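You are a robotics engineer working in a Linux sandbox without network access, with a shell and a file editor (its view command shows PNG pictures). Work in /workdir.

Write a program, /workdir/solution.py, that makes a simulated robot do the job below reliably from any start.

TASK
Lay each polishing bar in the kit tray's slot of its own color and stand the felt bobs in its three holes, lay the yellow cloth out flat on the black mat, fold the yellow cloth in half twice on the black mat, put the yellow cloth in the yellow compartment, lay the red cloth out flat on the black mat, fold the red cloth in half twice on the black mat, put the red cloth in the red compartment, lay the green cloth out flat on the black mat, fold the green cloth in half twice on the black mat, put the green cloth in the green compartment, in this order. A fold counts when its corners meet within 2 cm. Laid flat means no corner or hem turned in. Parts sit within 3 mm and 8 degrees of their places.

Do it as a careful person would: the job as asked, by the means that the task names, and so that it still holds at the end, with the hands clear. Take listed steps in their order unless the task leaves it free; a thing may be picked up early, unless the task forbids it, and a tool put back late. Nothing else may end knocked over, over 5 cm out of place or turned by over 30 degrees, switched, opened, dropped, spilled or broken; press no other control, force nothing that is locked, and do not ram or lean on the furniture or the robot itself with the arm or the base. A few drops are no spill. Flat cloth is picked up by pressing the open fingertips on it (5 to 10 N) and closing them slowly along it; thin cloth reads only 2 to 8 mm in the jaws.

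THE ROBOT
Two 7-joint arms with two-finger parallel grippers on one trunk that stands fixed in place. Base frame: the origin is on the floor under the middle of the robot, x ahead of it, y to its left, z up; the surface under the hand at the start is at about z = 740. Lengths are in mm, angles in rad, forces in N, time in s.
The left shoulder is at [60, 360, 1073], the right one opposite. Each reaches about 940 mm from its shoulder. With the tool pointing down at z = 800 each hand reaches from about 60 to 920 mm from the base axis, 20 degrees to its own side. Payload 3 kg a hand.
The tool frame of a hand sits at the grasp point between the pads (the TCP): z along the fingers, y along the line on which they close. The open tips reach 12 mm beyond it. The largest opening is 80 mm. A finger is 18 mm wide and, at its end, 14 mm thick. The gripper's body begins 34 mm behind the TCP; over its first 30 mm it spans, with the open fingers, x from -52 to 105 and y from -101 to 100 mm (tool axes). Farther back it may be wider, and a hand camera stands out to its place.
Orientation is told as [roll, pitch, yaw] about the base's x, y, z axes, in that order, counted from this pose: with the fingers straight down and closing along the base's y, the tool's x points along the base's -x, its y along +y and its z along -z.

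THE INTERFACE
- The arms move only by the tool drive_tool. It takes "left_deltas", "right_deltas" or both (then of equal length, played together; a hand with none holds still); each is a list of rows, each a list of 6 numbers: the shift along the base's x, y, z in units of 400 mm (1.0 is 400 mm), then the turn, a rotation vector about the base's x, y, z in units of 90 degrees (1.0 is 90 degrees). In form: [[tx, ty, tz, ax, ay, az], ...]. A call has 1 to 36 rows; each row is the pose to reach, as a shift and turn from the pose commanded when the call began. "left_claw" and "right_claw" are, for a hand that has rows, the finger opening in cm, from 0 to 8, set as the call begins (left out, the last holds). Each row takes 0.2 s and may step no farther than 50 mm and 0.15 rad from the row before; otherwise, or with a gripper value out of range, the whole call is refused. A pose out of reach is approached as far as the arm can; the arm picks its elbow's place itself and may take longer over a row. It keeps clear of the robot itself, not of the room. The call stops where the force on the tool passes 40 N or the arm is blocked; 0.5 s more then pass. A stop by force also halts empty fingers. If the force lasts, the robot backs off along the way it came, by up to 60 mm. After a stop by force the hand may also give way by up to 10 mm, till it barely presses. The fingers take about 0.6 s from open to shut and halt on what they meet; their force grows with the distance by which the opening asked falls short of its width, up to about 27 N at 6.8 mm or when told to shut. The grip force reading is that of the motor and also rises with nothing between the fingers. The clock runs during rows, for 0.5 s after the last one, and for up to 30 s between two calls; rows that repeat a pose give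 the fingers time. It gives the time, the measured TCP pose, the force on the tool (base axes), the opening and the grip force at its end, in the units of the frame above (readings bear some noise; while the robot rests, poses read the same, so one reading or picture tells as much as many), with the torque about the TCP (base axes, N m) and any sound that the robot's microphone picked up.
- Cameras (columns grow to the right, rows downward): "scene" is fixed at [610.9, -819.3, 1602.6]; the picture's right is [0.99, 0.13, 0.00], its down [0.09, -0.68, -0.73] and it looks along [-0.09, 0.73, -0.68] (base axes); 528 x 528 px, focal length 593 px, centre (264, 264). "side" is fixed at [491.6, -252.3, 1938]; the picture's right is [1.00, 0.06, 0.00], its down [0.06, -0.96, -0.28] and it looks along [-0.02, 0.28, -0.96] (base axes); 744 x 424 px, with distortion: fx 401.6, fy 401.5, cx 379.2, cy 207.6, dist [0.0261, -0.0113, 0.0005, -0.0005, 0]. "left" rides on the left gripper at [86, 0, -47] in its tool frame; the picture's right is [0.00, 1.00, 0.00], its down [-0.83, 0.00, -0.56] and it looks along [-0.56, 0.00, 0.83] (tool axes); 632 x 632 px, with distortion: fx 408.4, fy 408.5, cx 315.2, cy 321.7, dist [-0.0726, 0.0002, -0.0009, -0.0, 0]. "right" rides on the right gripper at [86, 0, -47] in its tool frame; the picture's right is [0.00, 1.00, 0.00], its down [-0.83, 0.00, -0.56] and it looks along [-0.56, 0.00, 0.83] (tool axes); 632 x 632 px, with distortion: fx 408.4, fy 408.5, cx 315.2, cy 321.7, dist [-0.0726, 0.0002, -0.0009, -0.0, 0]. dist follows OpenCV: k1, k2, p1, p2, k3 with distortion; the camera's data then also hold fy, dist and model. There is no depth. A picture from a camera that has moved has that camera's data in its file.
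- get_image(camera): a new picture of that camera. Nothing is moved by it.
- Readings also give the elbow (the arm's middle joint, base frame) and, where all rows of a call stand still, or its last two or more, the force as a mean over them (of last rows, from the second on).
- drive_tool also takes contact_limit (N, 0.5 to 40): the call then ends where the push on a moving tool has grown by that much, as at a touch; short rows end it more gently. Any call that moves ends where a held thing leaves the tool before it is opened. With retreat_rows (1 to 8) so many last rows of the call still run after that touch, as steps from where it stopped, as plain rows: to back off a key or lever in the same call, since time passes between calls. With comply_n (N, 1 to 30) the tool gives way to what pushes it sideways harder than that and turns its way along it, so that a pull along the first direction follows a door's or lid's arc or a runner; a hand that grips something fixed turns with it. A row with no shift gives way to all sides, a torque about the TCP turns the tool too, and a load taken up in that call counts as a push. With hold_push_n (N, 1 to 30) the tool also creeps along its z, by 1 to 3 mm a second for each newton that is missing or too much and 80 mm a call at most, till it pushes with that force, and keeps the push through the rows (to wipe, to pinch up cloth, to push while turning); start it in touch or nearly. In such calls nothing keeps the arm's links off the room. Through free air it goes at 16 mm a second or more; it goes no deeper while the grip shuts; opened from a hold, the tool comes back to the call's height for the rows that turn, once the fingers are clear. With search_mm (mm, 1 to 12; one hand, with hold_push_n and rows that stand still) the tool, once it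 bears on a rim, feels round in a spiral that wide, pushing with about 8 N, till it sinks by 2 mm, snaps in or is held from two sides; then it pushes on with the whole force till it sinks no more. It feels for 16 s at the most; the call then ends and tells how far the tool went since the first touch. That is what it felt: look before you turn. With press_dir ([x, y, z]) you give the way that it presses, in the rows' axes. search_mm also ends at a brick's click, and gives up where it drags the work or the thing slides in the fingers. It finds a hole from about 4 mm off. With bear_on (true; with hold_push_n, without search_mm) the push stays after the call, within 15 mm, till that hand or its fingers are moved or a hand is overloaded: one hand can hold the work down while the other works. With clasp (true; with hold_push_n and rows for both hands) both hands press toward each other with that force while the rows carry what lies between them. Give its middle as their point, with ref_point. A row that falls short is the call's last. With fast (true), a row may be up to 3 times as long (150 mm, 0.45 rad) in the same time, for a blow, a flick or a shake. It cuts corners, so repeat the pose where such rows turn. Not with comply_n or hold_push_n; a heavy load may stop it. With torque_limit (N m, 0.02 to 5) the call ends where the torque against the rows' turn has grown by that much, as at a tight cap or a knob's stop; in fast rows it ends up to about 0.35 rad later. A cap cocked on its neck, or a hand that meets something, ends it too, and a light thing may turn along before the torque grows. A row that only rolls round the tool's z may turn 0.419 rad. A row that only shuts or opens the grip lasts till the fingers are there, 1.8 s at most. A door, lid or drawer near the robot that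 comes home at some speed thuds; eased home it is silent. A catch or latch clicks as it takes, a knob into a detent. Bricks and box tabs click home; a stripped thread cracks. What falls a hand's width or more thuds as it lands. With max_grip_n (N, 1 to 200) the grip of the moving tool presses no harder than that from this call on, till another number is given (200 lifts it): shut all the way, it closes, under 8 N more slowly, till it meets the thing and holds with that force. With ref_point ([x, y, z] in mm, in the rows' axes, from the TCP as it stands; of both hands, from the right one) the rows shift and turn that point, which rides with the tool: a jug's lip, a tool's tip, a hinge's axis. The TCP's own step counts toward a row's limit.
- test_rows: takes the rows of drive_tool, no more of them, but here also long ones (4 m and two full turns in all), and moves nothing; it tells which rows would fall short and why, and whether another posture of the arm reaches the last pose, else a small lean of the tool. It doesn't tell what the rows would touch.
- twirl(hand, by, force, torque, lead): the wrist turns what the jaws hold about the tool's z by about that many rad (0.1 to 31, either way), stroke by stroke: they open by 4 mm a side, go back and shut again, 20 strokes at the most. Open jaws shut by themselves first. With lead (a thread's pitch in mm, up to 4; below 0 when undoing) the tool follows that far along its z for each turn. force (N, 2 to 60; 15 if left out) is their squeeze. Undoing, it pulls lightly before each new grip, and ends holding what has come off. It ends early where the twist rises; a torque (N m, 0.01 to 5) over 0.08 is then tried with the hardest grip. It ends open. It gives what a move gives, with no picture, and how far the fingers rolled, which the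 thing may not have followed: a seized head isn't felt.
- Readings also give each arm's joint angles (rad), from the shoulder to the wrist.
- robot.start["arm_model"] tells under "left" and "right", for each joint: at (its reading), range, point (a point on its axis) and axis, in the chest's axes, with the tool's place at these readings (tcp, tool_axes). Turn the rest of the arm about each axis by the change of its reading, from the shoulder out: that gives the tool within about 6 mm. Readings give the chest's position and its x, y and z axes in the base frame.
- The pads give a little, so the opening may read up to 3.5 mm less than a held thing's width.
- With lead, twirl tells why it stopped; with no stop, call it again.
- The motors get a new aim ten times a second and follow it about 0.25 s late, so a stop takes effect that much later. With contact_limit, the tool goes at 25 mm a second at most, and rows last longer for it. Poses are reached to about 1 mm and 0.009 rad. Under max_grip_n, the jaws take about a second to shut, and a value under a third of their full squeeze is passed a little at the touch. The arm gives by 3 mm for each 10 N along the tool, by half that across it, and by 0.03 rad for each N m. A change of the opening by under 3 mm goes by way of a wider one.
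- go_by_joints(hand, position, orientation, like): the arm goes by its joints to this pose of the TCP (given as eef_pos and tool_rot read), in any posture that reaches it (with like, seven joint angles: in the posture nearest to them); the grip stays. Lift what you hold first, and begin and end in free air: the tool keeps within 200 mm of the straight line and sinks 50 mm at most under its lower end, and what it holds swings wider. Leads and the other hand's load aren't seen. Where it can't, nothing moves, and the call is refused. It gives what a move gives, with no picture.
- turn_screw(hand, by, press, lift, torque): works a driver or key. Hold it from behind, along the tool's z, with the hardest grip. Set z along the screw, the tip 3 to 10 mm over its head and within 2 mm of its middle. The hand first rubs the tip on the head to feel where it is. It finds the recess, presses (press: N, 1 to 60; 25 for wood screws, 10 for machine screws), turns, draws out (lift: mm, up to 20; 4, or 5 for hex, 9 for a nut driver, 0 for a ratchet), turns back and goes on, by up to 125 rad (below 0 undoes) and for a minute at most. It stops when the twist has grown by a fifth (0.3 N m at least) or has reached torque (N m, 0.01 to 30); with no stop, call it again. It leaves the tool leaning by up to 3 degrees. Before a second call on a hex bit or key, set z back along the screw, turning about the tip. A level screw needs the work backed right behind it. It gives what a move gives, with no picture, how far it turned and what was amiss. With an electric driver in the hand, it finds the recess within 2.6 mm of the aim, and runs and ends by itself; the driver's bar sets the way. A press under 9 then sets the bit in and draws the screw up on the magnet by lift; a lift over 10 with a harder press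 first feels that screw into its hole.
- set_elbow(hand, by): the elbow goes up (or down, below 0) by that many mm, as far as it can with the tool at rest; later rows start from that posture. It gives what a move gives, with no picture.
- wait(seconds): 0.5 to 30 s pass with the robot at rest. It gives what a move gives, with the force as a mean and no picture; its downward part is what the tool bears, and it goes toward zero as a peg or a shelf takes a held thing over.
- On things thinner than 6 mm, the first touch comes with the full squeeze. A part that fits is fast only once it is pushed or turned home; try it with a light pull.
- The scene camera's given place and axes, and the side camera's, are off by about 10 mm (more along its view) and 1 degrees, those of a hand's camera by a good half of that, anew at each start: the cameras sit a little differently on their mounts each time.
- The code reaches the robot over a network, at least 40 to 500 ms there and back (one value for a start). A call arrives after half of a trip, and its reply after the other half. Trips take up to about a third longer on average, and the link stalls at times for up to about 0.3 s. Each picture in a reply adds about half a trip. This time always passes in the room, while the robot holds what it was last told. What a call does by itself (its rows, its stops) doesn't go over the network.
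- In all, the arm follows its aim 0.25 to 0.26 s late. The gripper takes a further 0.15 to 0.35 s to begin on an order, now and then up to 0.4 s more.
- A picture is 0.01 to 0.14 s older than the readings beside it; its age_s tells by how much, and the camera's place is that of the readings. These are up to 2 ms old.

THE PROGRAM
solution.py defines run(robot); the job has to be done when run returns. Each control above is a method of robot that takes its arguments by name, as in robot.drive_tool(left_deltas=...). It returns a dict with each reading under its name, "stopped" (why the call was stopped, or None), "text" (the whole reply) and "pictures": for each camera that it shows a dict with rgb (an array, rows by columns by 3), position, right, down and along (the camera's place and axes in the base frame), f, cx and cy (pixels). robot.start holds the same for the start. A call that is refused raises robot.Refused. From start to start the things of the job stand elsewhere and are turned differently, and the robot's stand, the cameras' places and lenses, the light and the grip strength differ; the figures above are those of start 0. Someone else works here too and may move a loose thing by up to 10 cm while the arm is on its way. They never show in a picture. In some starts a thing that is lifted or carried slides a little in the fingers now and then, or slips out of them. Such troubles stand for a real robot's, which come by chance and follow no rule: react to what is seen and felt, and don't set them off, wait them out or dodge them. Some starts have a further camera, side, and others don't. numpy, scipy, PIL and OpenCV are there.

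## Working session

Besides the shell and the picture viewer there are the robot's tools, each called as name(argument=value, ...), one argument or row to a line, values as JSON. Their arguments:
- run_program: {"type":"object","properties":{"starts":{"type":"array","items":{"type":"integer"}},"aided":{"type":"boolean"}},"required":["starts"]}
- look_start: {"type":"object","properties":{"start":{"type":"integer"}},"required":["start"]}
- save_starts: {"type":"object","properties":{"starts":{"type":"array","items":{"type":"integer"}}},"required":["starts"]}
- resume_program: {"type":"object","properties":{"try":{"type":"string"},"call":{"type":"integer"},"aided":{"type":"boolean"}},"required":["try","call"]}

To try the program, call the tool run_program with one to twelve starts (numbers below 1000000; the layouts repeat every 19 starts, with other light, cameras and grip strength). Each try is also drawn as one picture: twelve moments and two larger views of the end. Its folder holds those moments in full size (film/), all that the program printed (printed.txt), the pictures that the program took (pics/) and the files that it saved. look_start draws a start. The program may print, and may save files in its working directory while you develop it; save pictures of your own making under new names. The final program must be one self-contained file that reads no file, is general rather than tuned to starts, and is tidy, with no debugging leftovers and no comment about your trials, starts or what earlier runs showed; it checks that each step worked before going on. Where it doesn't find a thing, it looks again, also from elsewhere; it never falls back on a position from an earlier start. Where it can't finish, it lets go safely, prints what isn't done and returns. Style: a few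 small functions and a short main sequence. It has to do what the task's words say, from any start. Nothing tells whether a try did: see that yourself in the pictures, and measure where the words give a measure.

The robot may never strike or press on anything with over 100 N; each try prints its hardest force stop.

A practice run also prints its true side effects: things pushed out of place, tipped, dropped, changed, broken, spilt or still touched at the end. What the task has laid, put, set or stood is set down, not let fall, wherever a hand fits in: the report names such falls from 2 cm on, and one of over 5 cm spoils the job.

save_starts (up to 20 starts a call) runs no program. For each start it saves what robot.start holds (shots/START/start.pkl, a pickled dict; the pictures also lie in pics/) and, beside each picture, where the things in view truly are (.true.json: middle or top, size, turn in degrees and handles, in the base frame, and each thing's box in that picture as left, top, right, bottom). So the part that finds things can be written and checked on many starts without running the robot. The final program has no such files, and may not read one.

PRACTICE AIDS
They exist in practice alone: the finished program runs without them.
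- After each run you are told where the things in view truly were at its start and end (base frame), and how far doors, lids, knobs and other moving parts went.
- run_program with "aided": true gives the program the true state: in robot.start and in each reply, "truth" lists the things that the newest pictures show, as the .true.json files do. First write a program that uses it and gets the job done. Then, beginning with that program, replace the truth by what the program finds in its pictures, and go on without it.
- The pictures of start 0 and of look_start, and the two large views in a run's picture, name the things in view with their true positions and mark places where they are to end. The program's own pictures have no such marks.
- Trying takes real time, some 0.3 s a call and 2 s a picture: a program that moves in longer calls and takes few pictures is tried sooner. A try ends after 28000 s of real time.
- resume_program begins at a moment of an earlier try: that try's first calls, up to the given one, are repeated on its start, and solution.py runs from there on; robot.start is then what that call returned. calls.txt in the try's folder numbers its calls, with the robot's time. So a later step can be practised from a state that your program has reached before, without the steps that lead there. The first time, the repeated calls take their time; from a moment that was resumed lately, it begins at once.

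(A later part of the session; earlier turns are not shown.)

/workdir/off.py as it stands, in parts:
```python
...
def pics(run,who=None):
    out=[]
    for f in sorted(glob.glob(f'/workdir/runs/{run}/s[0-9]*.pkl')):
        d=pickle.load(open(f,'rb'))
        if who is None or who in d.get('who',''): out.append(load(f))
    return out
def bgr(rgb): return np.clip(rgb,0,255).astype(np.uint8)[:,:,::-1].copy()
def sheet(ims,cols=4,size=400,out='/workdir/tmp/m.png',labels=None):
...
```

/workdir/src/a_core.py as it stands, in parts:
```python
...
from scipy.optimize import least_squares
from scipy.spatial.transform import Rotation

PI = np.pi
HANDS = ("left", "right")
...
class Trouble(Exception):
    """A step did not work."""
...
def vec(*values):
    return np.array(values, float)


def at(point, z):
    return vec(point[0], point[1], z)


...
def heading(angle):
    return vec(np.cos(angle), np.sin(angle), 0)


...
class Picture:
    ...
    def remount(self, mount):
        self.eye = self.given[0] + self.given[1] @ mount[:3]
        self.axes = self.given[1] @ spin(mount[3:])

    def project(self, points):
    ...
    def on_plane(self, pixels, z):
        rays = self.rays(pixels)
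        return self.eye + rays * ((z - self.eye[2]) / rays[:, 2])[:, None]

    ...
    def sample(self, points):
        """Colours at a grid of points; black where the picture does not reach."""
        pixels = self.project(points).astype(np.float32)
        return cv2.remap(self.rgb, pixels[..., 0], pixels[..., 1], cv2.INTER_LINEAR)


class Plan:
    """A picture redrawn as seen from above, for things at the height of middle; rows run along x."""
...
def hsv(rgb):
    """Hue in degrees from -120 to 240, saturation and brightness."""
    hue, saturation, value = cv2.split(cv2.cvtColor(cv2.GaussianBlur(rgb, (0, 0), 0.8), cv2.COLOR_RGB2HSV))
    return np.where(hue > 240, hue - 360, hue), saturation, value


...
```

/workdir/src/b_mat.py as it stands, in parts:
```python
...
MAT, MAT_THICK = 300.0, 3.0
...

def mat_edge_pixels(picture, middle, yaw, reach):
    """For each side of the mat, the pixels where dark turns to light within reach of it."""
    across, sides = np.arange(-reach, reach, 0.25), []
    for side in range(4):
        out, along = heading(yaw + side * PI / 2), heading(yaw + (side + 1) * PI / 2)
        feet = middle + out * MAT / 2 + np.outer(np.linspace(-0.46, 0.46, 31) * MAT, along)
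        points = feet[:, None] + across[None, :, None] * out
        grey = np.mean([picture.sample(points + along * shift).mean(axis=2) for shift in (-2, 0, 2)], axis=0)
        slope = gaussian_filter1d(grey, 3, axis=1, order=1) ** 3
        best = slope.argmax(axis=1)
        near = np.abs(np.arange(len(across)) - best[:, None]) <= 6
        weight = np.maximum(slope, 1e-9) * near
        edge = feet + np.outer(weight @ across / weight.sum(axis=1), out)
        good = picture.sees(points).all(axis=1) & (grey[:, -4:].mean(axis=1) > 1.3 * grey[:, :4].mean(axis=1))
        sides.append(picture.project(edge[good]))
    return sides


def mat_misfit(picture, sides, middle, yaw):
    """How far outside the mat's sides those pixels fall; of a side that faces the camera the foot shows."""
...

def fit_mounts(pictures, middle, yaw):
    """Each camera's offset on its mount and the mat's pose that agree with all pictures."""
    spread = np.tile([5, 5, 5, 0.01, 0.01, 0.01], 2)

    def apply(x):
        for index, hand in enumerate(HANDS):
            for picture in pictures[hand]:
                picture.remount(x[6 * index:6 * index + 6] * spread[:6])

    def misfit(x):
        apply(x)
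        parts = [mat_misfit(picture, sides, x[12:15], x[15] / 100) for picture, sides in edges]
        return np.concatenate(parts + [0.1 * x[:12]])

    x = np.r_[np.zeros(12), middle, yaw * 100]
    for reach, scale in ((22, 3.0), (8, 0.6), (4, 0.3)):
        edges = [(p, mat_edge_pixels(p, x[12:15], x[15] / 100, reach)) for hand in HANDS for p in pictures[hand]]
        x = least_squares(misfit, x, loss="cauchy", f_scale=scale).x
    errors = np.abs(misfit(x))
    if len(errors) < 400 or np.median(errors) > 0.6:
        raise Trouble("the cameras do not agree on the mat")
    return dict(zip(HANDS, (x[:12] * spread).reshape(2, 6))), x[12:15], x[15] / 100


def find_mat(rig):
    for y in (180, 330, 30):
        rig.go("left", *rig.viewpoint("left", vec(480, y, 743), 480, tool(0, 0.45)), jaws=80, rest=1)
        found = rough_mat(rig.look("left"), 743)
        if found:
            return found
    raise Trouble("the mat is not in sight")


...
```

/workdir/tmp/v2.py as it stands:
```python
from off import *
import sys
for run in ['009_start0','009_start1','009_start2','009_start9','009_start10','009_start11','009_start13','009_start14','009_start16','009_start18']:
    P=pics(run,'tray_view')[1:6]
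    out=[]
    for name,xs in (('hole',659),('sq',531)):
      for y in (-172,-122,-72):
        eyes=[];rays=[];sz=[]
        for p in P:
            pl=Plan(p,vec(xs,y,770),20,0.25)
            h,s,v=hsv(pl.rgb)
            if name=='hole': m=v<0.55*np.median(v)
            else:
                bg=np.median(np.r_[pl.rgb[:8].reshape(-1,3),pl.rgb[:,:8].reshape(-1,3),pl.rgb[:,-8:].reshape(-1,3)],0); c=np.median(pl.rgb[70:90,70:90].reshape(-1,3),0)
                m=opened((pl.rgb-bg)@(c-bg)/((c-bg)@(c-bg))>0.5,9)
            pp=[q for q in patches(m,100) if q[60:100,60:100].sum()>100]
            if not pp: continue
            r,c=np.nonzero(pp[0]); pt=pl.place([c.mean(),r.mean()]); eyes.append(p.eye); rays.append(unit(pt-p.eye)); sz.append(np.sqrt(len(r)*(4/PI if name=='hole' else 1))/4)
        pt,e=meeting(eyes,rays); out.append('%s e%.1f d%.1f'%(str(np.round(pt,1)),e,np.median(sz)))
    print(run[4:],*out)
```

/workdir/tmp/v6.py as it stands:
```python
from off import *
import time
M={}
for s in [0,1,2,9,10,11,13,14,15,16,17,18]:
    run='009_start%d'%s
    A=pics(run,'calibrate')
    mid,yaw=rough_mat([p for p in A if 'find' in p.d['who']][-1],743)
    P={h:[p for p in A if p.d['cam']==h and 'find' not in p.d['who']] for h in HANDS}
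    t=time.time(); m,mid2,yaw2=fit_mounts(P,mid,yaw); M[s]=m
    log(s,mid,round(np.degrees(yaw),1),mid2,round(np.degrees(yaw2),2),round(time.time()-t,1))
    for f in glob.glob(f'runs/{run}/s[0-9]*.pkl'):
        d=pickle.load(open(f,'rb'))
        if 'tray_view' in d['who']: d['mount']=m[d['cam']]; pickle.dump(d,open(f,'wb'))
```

View /workdir/tmp/m.png

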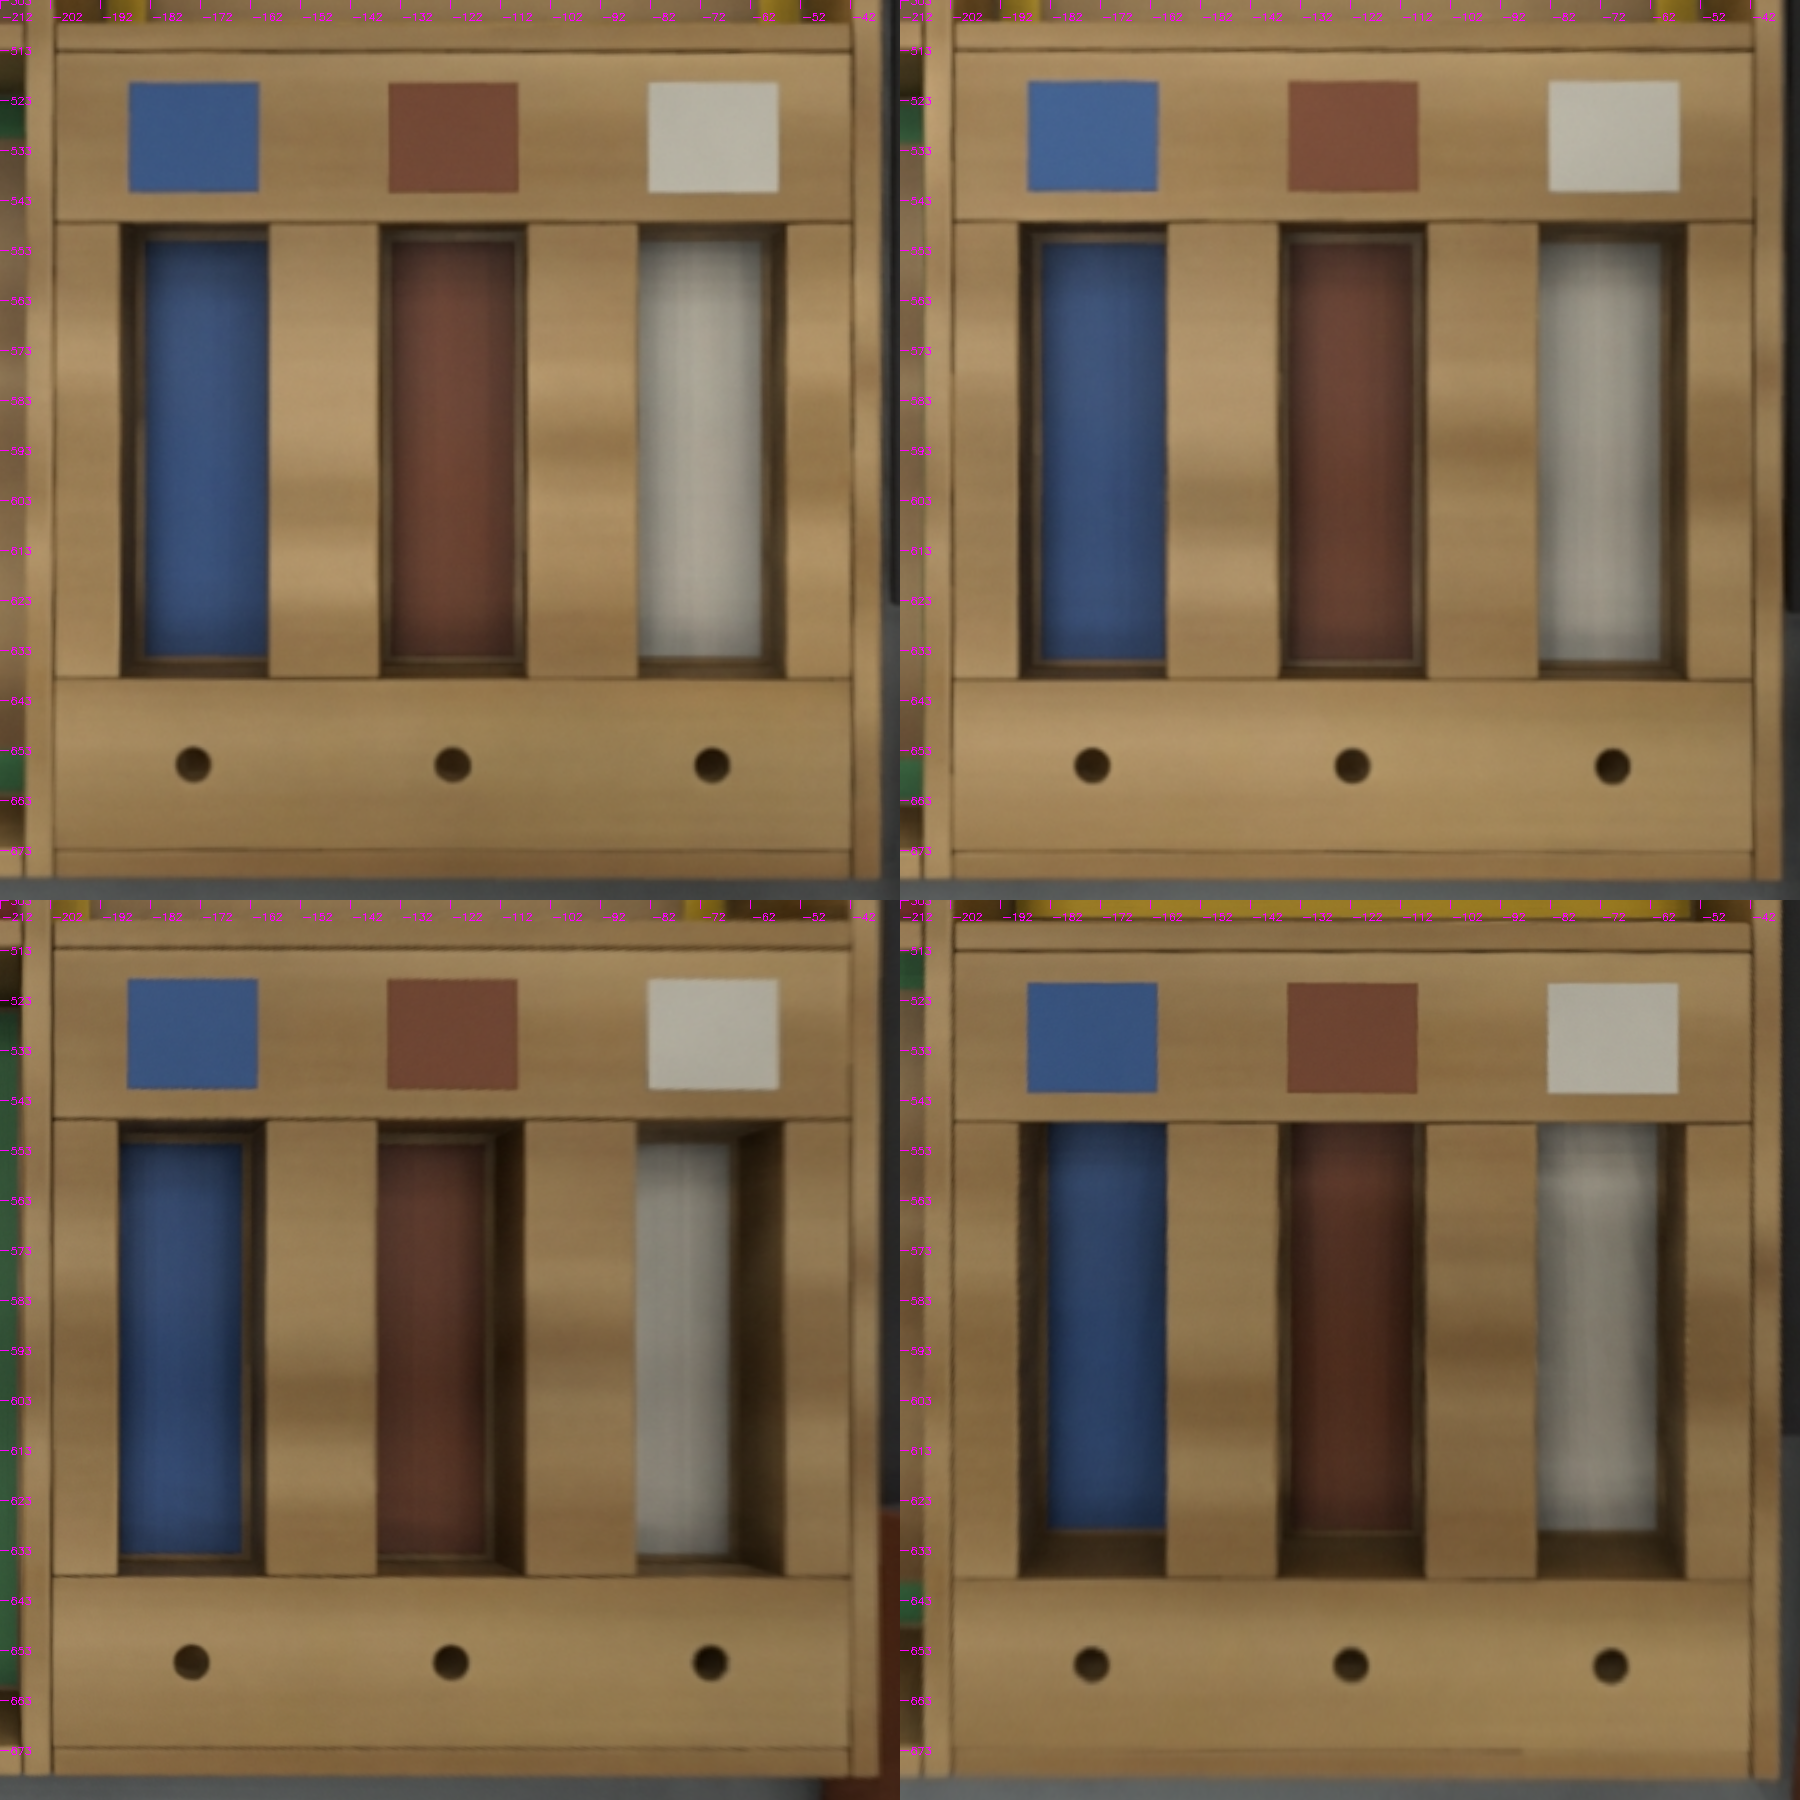

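```bash
cd /workdir; python3 - <<'EOF'
s=open('src/b_mat.py').read()
a=s.index('def fit_mounts'); b=s.index('def find_mat')
s=s[:a]+'''def fit_mounts(pictures, middle, yaw):
    """Each camera's offset on its mount and the mat's pose that agree with all pictures."""
    spread, shake = np.repeat([5, 0.01], 3), 0.001
    views = [(index, picture) for index, hand in enumerate(HANDS) for picture in pictures[hand]]

    def misfit(x):
        mounts, shakes = x[4:16].reshape(2, 6) * spread, x[16:].reshape(-1, 3) * shake
        parts = [0.3 * x[4:]]
        for (index, picture), own, sides in zip(views, shakes, edges):
            picture.remount(mounts[index] + np.r_[0, 0, 0, own])
            parts.append(mat_misfit(picture, sides, x[:3], x[3] / 100))
        return np.concatenate(parts)

    x = np.r_[middle, yaw * 100, np.zeros(12 + 3 * len(views))]
    for reach, scale in ((22, 3.0), (8, 0.6), (4, 0.3)):
        edges = [mat_edge_pixels(picture, x[:3], x[3] / 100, reach) for _, picture in views]
        x = least_squares(misfit, x, loss="soft_l1" if reach > 10 else "cauchy", f_scale=scale, max_nfev=15).x
        errors = np.abs(misfit(x))
    if len(errors) < 400 or np.median(errors) > 0.4:
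        raise Trouble("the cameras do not agree on the mat")
    return dict(zip(HANDS, x[4:16].reshape(2, 6) * spread)), x[:3], x[3] / 100


'''+s[b:]
open('src/b_mat.py','w').write(s)
EOF
./py tmp/v6.py; ./py tmp/v2.py | cut -c1-130
```

```text
0 [477.6 130.4 743. ] 0.0 [479.9 129.8 742.1] -0.16 6.4
1 [474.8 135.3 743. ] 0.0 [480.1 130.2 742.3] -0.11 7.3
2 [472.8 131.2 743. ] 0.4 [480.1 129.9 742.7] 0.01 5.4
9 [481.  129.9 743. ] -0.7 [480.3 129.9 742. ] -0.07 6.7
10 [482.4 133.4 743. ] 0.0 [480.1 130.2 742.3] -0.02 4.9
11 [476.8 124.6 743. ] 0.0 [480.  129.9 742.1] 0.02 7.0
13 [478.8 139.  743. ] 0.0 [480.  129.8 741.7] -0.12 3.9
14 [490.1 121.8 743. ] 0.0 [480.3 130.3 741.9] -0.01 5.9
15 [430.4 167.7 743. ] 0.0 [431.2 174.9 725.7] 2.85 5.9
16 [484.7 134.5 743. ] 0.0 [480.  129.8 741.7] -0.09 5.1
17 [525.2 174.  743. ] 0.0 [531.1 178.7 741.1] -0.57 5.9
18 [481.1 129.8 743. ] 0.0 [480.1 130.2 741.8] -0.03 7.2
start0 [ 655.5 -174.5  773.9] e0.4 d6.3 [ 655.6 -122.5  773.9] e0.3 d6.2 [655.7 -70.4 773.6] e0.3 d6.1 [ 529.7 -174.2  774.4] e0.3
start1 [ 655.9 -174.3  773.8] e0.4 d6.4 [ 656.  -122.3  773.8] e0.3 d6.4 [656.1 -70.3 773.8] e0.3 d6.4 [ 530.1 -174.1  774.1] e0.3
start2 [ 656.  -174.   773.8] e0.3 d6.7 [ 655.9 -121.9  773.9] e0.3 d6.7 [655.9 -69.8 774. ] e0.3 d6.6 [ 530.  -174.1  774.1] e0.4
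start9 [ 656.  -174.4  773. ] e0.3 d6.5 [ 656.  -122.3  772.9] e0.3 d6.5 [656.1 -70.2 772.9] e0.3 d6.5 [ 530.  -174.3  773.2] e0.3
start10 [ 655.7 -173.8  774.2] e0.2 d6.7 [ 655.7 -121.9  774. ] e0.2 d6.7 [655.7 -70.  773.9] e0.3 d6.6 [ 530.2 -173.8  774.4] e0.
start11 [ 656.  -173.7  773.7] e0.3 d6.3 [ 655.9 -121.7  773.7] e0.3 d6.3 [655.9 -69.8 773.7] e0.2 d6.2 [ 530.3 -173.7  774.1] e0.
start13 [ 655.7 -174.2  773.7] e0.5 d6.2 [ 655.8 -122.3  773.6] e0.4 d6.4 [655.9 -70.2 773.5] e0.5 d6.1 [ 530.  -173.9  774.1] e0.
start14 [ 655.9 -173.8  773.2] e0.4 d6.7 [ 655.9 -121.8  773.2] e0.4 d6.6 [655.9 -69.8 773.3] e0.4 d6.7 [ 530.2 -173.8  773.5] e0.
start16 [ 655.8 -174.1  773.2] e0.5 d6.4 [ 655.9 -122.1  773.2] e0.5 d6.4 [656.  -70.1 773.2] e0.4 d6.3 [ 530.1 -173.9  773.6] e0.
start18 [ 656.1 -173.6  772.8] e0.5 d6.8 [ 656.  -121.4  772.9] e0.4 d6.8 [656.  -69.4 773.1] e0.4 d6.8 [ 530.1 -173.5  773.2] e0.
```

```bash
cd /workdir; python3 - <<'EOF'
s=open('src/b_mat.py').read()
a=s.index('def mat_edge_pixels'); b=s.index('def find_mat')
s=s[:a]+'''def mat_edge(picture, middle, bearing_out):
    """Two pixels on the side of the mat that faces that way, or None."""
    out, along = heading(bearing_out), heading(bearing_out + PI / 2)
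    across, places = np.arange(-40, 40, 0.25), np.linspace(-0.42, 0.42, 41) * MAT
    points = middle + np.outer(places, along)[:, None] + np.outer(across + MAT / 2, out)
    grey = np.mean([picture.sample(points + along * shift).mean(axis=2) for shift in (-2, 0, 2)], axis=0)
    light = gaussian_filter1d(grey, 4, axis=1) > 1.25 * np.median(grey[:, :40], axis=1, keepdims=True)
    slope, columns = gaussian_filter1d(grey, 3, axis=1, order=1) ** 3, np.arange(len(across))
    best = (slope * (np.abs(columns - light.argmax(axis=1)[:, None]) < 10)).argmax(axis=1)
    weight = np.maximum(slope, 1e-9) * (np.abs(columns - best[:, None]) <= 6)
    edge = weight @ across / weight.sum(axis=1)
    rise, offset = siegelslopes(edge, places)
    good = light.any(axis=1) & (np.abs(edge - offset - rise * places) < 0.4)
    if good.sum() < 18:
        return None
    ends = places[good][[0, -1]]
    line = np.polyval(np.polyfit(places[good], edge[good], 1), ends)
    return picture.project(middle + np.outer(ends, along) + np.outer(line + MAT / 2, out))


def fit_mounts(pictures, middle, yaw):
    """Each camera's offset on its mount and the mat's pose that agree with all pictures."""
    spread, shake = np.repeat([5, 0.01], 3), 0.001
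    views = [(index, picture) for index, hand in enumerate(HANDS) for picture in pictures[hand]]
    edges = [[mat_edge(picture, middle, yaw + side * PI / 2) for side in range(4)] for _, picture in views]

    def misfit(x):
        mounts, shakes, errors = x[4:16].reshape(2, 6) * spread, x[16:].reshape(-1, 3) * shake, []
        for (index, picture), own, sides in zip(views, shakes, edges):
            picture.remount(mounts[index] + np.r_[0, 0, 0, own])
            for side, pixels in enumerate(sides):
                out = heading(x[3] / 100 + side * PI / 2)
                foot_shows = (picture.eye - middle) @ out > MAT / 2
                if pixels is not None:
                    errors.extend((picture.on_plane(pixels, x[2] - MAT_THICK * foot_shows) - x[:3]) @ out - MAT / 2)
        return np.r_[errors, 0.15 * x[4:]]

    first = np.r_[middle, yaw * 100, np.zeros(12 + 3 * len(views))]
    fit = least_squares(misfit, least_squares(misfit, first).x, loss="soft_l1", f_scale=0.4)
    errors = np.abs(fit.fun[:4 - len(first)])
    if len(errors) < 6 * len(views) or np.median(errors) > 0.4:
        raise Trouble("the cameras do not agree on the mat")
    return dict(zip(HANDS, fit.x[4:16].reshape(2, 6) * spread)), fit.x[:3], fit.x[3] / 100


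'''+s[b:]
open('src/b_mat.py','w').write(s)
s=open('src/a_core.py').read()
s=s.replace("from scipy.spatial.transform import Rotation\n","from scipy.spatial.transform import Rotation\nfrom scipy.stats import siegelslopes\n")
open('src/a_core.py','w').write(s)
s=open('tmp/v6.py').read()
s=s.replace("round(time.time()-t,1))","round(time.time()-t,1),sum(mat_edge(p,mid2,yaw2+k*PI/2) is None for h in HANDS for p in P[h] for k in range(4)))")
open('tmp/v6.py','w').write(s)
EOF
./py tmp/v6.py; ./py tmp/v2.py | cut -c1-130
```

```text
0 [477.6 130.4 743. ] 0.0 [479.7 129.5 742.2] -0.2 1.9 0
1 [474.8 135.3 743. ] 0.0 [480.1 130.  741.9] -0.04 2.6 0
2 [472.8 131.2 743. ] 0.4 [479.9 130.  742.6] 0.08 2.2 0
9 [481.  129.9 743. ] -0.7 [480.1 129.8 741.9] -0.1 2.3 0
10 [482.4 133.4 743. ] 0.0 [479.9 130.  742.4] -0.03 2.4 0
11 [476.8 124.6 743. ] 0.0 [479.9 130.2 742.5] -0.01 2.2 0
13 [478.8 139.  743. ] 0.0 [480.  129.8 742. ] -0.09 1.8 0
14 [490.1 121.8 743. ] 0.0 [480.2 130.3 742.2] 0.04 2.1 0
15 [430.4 167.7 743. ] 0.0 [430.  180.2 741.9] 0.05 2.4 0
16 [484.7 134.5 743. ] 0.0 [480.1 129.9 741.9] -0.04 1.9 0
17 [525.2 174.  743. ] 0.0 [530.2 179.9 742. ] -0.04 2.1 0
18 [481.1 129.8 743. ] 0.0 [480.1 130.4 742.1] 0.06 1.9 0
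start0 [ 655.5 -174.7  773.5] e0.5 d6.3 [ 655.6 -122.4  773.4] e0.6 d6.2 [655.8 -70.2 773.1] e0.6 d6.1 [ 529.3 -174.3  774. ] e0.6
start1 [ 656.1 -174.4  773.1] e0.4 d6.4 [ 656.1 -122.3  773.1] e0.4 d6.4 [656.1 -70.2 773.1] e0.4 d6.5 [ 530.  -174.3  773.4] e0.5
start2 [ 656.  -173.8  774. ] e0.3 d6.7 [ 655.9 -121.8  774.1] e0.3 d6.8 [655.7 -69.8 774.2] e0.3 d6.5 [ 530.2 -174.   774.3] e0.4
start9 [ 655.9 -174.4  772.9] e0.4 d6.5 [ 656.  -122.3  772.8] e0.4 d6.5 [656.  -70.2 772.8] e0.4 d6.5 [ 529.9 -174.3  773.2] e0.4
start10 [ 655.7 -173.9  774.1] e0.2 d6.7 [ 655.7 -121.9  773.9] e0.2 d6.7 [655.7 -69.9 773.8] e0.2 d6.6 [ 530.1 -173.8  774.4] e0.
start11 [ 656.  -173.8  773.9] e0.4 d6.3 [ 655.9 -121.7  773.9] e0.3 d6.3 [655.9 -69.7 773.9] e0.3 d6.2 [ 530.2 -173.7  774.2] e0.
start13 [ 655.8 -174.2  774. ] e0.5 d6.2 [ 655.8 -122.2  773.9] e0.5 d6.4 [655.9 -70.2 773.8] e0.5 d6.1 [ 530.  -174.   774.3] e0.
start14 [ 656.  -173.7  773.6] e0.4 d6.7 [ 655.9 -121.7  773.6] e0.4 d6.6 [655.9 -69.7 773.7] e0.4 d6.7 [ 530.3 -173.8  773.9] e0.
start16 [ 655.9 -174.1  773.5] e0.4 d6.4 [ 655.9 -122.   773.5] e0.3 d6.4 [655.9 -70.1 773.6] e0.3 d6.4 [ 530.3 -173.9  773.9] e0.
start18 [ 656.1 -173.4  773.3] e0.3 d6.8 [ 656.  -121.4  773.4] e0.2 d6.8 [655.9 -69.4 773.6] e0.3 d6.8 [ 530.3 -173.5  773.7] e0.
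```

```bash
cd /workdir; cat > tmp/v9.py <<'EOF'
from off import *
import collections
S=collections.defaultdict(list)
for s in [0,1,2,9,10,11,13,14,16,18]:
    for p in pics('009_start%d'%s,'tray_view'):
        H=np.dstack(hsv(p.rgb))
        pts={t['name'][:10]:at(t['centre'],t['foot_top_z'][1]) for t in p.d['truth'] if 'foot_top_z' in t and ('bar' in t['name'])}
        for i,t in enumerate(p.d['truth']):
            if 'bob' in t['name']: pts['bob%d'%(i%2)]=at(t['centre'],798)
            if 'narrow' in t['name']: pts['block']=at(t['centre'],762)+20*heading(np.radians(t['yaw']))
            if 'cloth' in t['name']:
                for k in range(3): pts[t['name']+'#'*k]=at(t['centre'],765)+20*heading(k*2.1)
        pts.update(sqblue=vec(530,-174,774),sqbrown=vec(530,-122,774),sqwhite=vec(530,-70,774),wood=vec(530,-96,774),wood2=vec(656,-148,774),hole=vec(656,-122,774),ydisc=vec(427,-122,746),rdisc=vec(427,-288,746),gdisc=vec(593,-288,746),floor=vec(427,-170,746),table=vec(720,-280,740),table2=vec(820,120,740),wall=vec(880,0,800),mat=vec(560,100,743))
        u=p.project(vec(600,20,743)).astype(int)
        for k,q in pts.items():
            u=np.round(p.project(q)).astype(int)
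            if 5<u[0]<626 and 5<u[1]<440: S[k.strip('#')].append(H[u[1],u[0]])
for k,v in S.items():
    q=np.percentile(v,[0,5,50,95,100],axis=0); print('%-12s %3d'%(k,len(v)),'H',np.round(q[:,0]),'S',np.round(q[:,1],2),'V',np.round(q[:,2]))
EOF
./py tmp/v9.py
```

```text
sqblue        56 H [216. 216. 217. 218. 218.] S [0.51 0.51 0.53 0.55 0.55] V [123. 126. 154. 190. 209.]
sqbrown       80 H [18. 18. 19. 19. 20.] S [0.5  0.51 0.53 0.55 0.56] V [106. 110. 133. 168. 178.]
sqwhite       88 H [ 41.  42.  46.  65. 143.] S [0.04 0.06 0.1  0.11 0.12] V [152. 171. 201. 252. 263.]
wood          84 H [33. 33. 34. 35. 36.] S [0.42 0.44 0.46 0.49 0.49] V [128. 139. 166. 211. 221.]
ydisc         38 H [45. 45. 46. 52. 55.] S [0.68 0.69 0.72 0.73 0.73] V [177. 190. 214. 246. 255.]
rdisc         30 H [4. 4. 4. 5. 5.] S [0.59 0.6  0.64 0.66 0.67] V [138. 147. 175. 216. 222.]
gdisc         58 H [128. 129. 130. 131. 132.] S [0.38 0.39 0.43 0.45 0.46] V [116. 122. 147. 179. 188.]
floor         31 H [34. 34. 35. 37. 37.] S [0.42 0.43 0.44 0.46 0.47] V [144. 151. 177. 218. 222.]
mat           53 H [-120. -116.  178.  236.  240.] S [0.   0.01 0.02 0.03 0.04] V [46. 47. 60. 70. 72.]
wood2         85 H [35. 35. 36. 38. 40.] S [0.39 0.4  0.43 0.46 0.46] V [145. 156. 192. 230. 245.]
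hole          85 H [27. 30. 33. 34. 35.] S [0.35 0.45 0.65 0.78 0.81] V [24. 36. 58. 80. 90.]
block         58 H [31. 31. 32. 42. 46.] S [0.14 0.17 0.51 0.52 0.54] V [ 92. 113. 149. 180. 216.]
table         32 H [122. 132. 161. 180. 180.] S [0.02 0.02 0.03 0.04 0.05] V [ 99. 107. 133. 156. 168.]
brown poli    66 H [17. 18. 18. 19. 33.] S [0.19 0.56 0.57 0.58 0.59] V [ 43. 108. 140. 162. 170.]
white poli    43 H [43. 44. 49. 61. 92.] S [0.06 0.06 0.09 0.1  0.11] V [164. 175. 211. 252. 254.]
bob0          45 H [ 40.  41.  44.  68. 111.] S [0.04 0.1  0.14 0.16 0.16] V [158. 174. 215. 254. 256.]
bob1          45 H [ 40.  41.  44.  83. 102.] S [0.06 0.1  0.14 0.15 0.16] V [155. 167. 216. 255. 255.]
table2        38 H [154. 160. 170. 187. 189.] S [0.03 0.03 0.04 0.05 0.06] V [ 95. 102. 122. 150. 151.]
wall          21 H [37. 40. 48. 55. 57.] S [0.05 0.05 0.07 0.08 0.1 ] V [120. 123. 152. 176. 188.]
blue polis    40 H [-103.  216.  217.  218.  218.] S [0.01 0.56 0.57 0.58 0.58] V [ 45. 127. 158. 184. 185.]
green cloth  105 H [127. 128. 130. 132. 133.] S [0.35 0.37 0.39 0.51 0.56] V [ 37.  46.  90. 116. 127.]
yellow cloth  30 H [42. 42. 43. 44. 44.] S [0.68 0.73 0.75 0.81 0.88] V [ 87. 104. 126. 147. 158.]
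red cloth     30 H [2. 3. 3. 4. 4.] S [0.58 0.59 0.6  0.62 0.62] V [ 97. 100. 130. 153. 155.]
```

```bash
cd /workdir; cat > tmp/v10.py <<'EOF'
from off import *
ims=[]
for s,i in ((1,4),(1,3),(1,5),(10,4),(10,3),(10,5),(1,6),(1,8)):
    p=pics('009_start%d'%s,'tray_view')[i]
    b=[t for t in p.d['truth'] if 'bob' in t['name']]
    if not b: continue
    c=np.mean([t['centre'] for t in b],0); u=p.project(c).astype(int); im=bgr(p.rgb); im=cv2.copyMakeBorder(im,300,300,300,300,0); k=4
    cr=cv2.resize(im[u[1]+200:u[1]+400,u[0]+200:u[0]+400],None,fx=k,fy=k,interpolation=cv2.INTER_CUBIC)
    for t in b[1:2]:
        for z in (762,774,776,798):
            ring=at(t['centre'],z)+np.array([heading(a) for a in np.linspace(0,2*PI,12)])*(9 if z>770 else 3)
            for q in p.project(ring): cv2.circle(cr,tuple(((q-u+100.5)*k-.5).round().astype(int).tolist()),1,(255,0,255) if z!=776 else (0,255,0),-1)
    ims.append(cr)
sheet(ims,4,500)
EOF
./py tmp/v10.py
```

```text
(no output)
```

View /workdir/tmp/m.png

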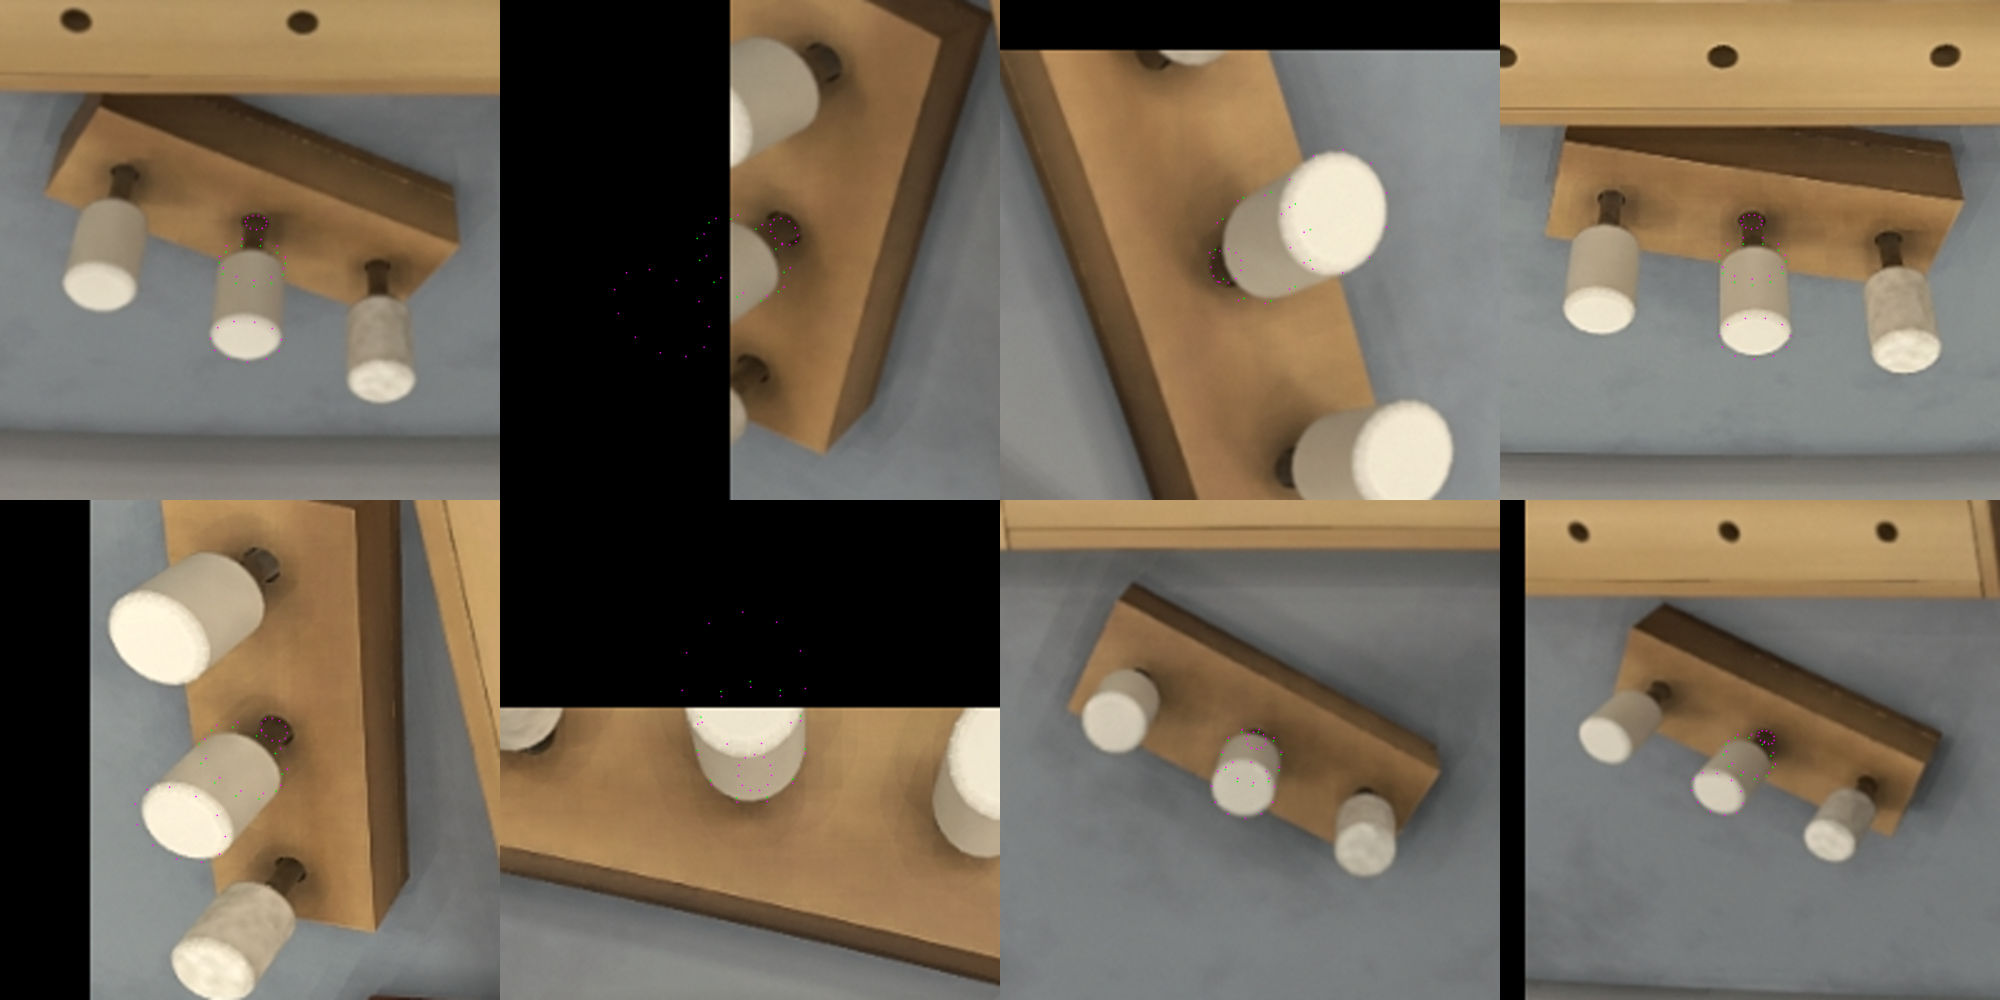

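```bash
cd /workdir; cat > tmp/v11.py <<'EOF'
from off import *
ims=[]
for s in [0,1,2,9,10,11,13,14,15,16,17,18]:
    p=pics('009_start%d'%s,'tray_view')[8]
    pl=Plan(p,vec(720,-20,764),170,1.0); h,sa,v=hsv(pl.rgb); w=cv2.GaussianBlur(pl.rgb.min(2),(0,0),.8)
    lev=np.median(w[pl.seen&(sa<.2)&(pl.points[...,0]>660)&(pl.points[...,0]<820)])
    g=np.clip((w/lev-.6)*255,0,255).astype(np.uint8)
    ims+= [np.vstack([bgr(pl.rgb),cv2.applyColorMap(g,cv2.COLORMAP_TURBO)])]
o=np.vstack([np.hstack(ims[:6]),np.hstack(ims[6:])]); cv2.imwrite('tmp/m.png',o)
EOF
./py tmp/v11.py
```

```text
(no output)
```

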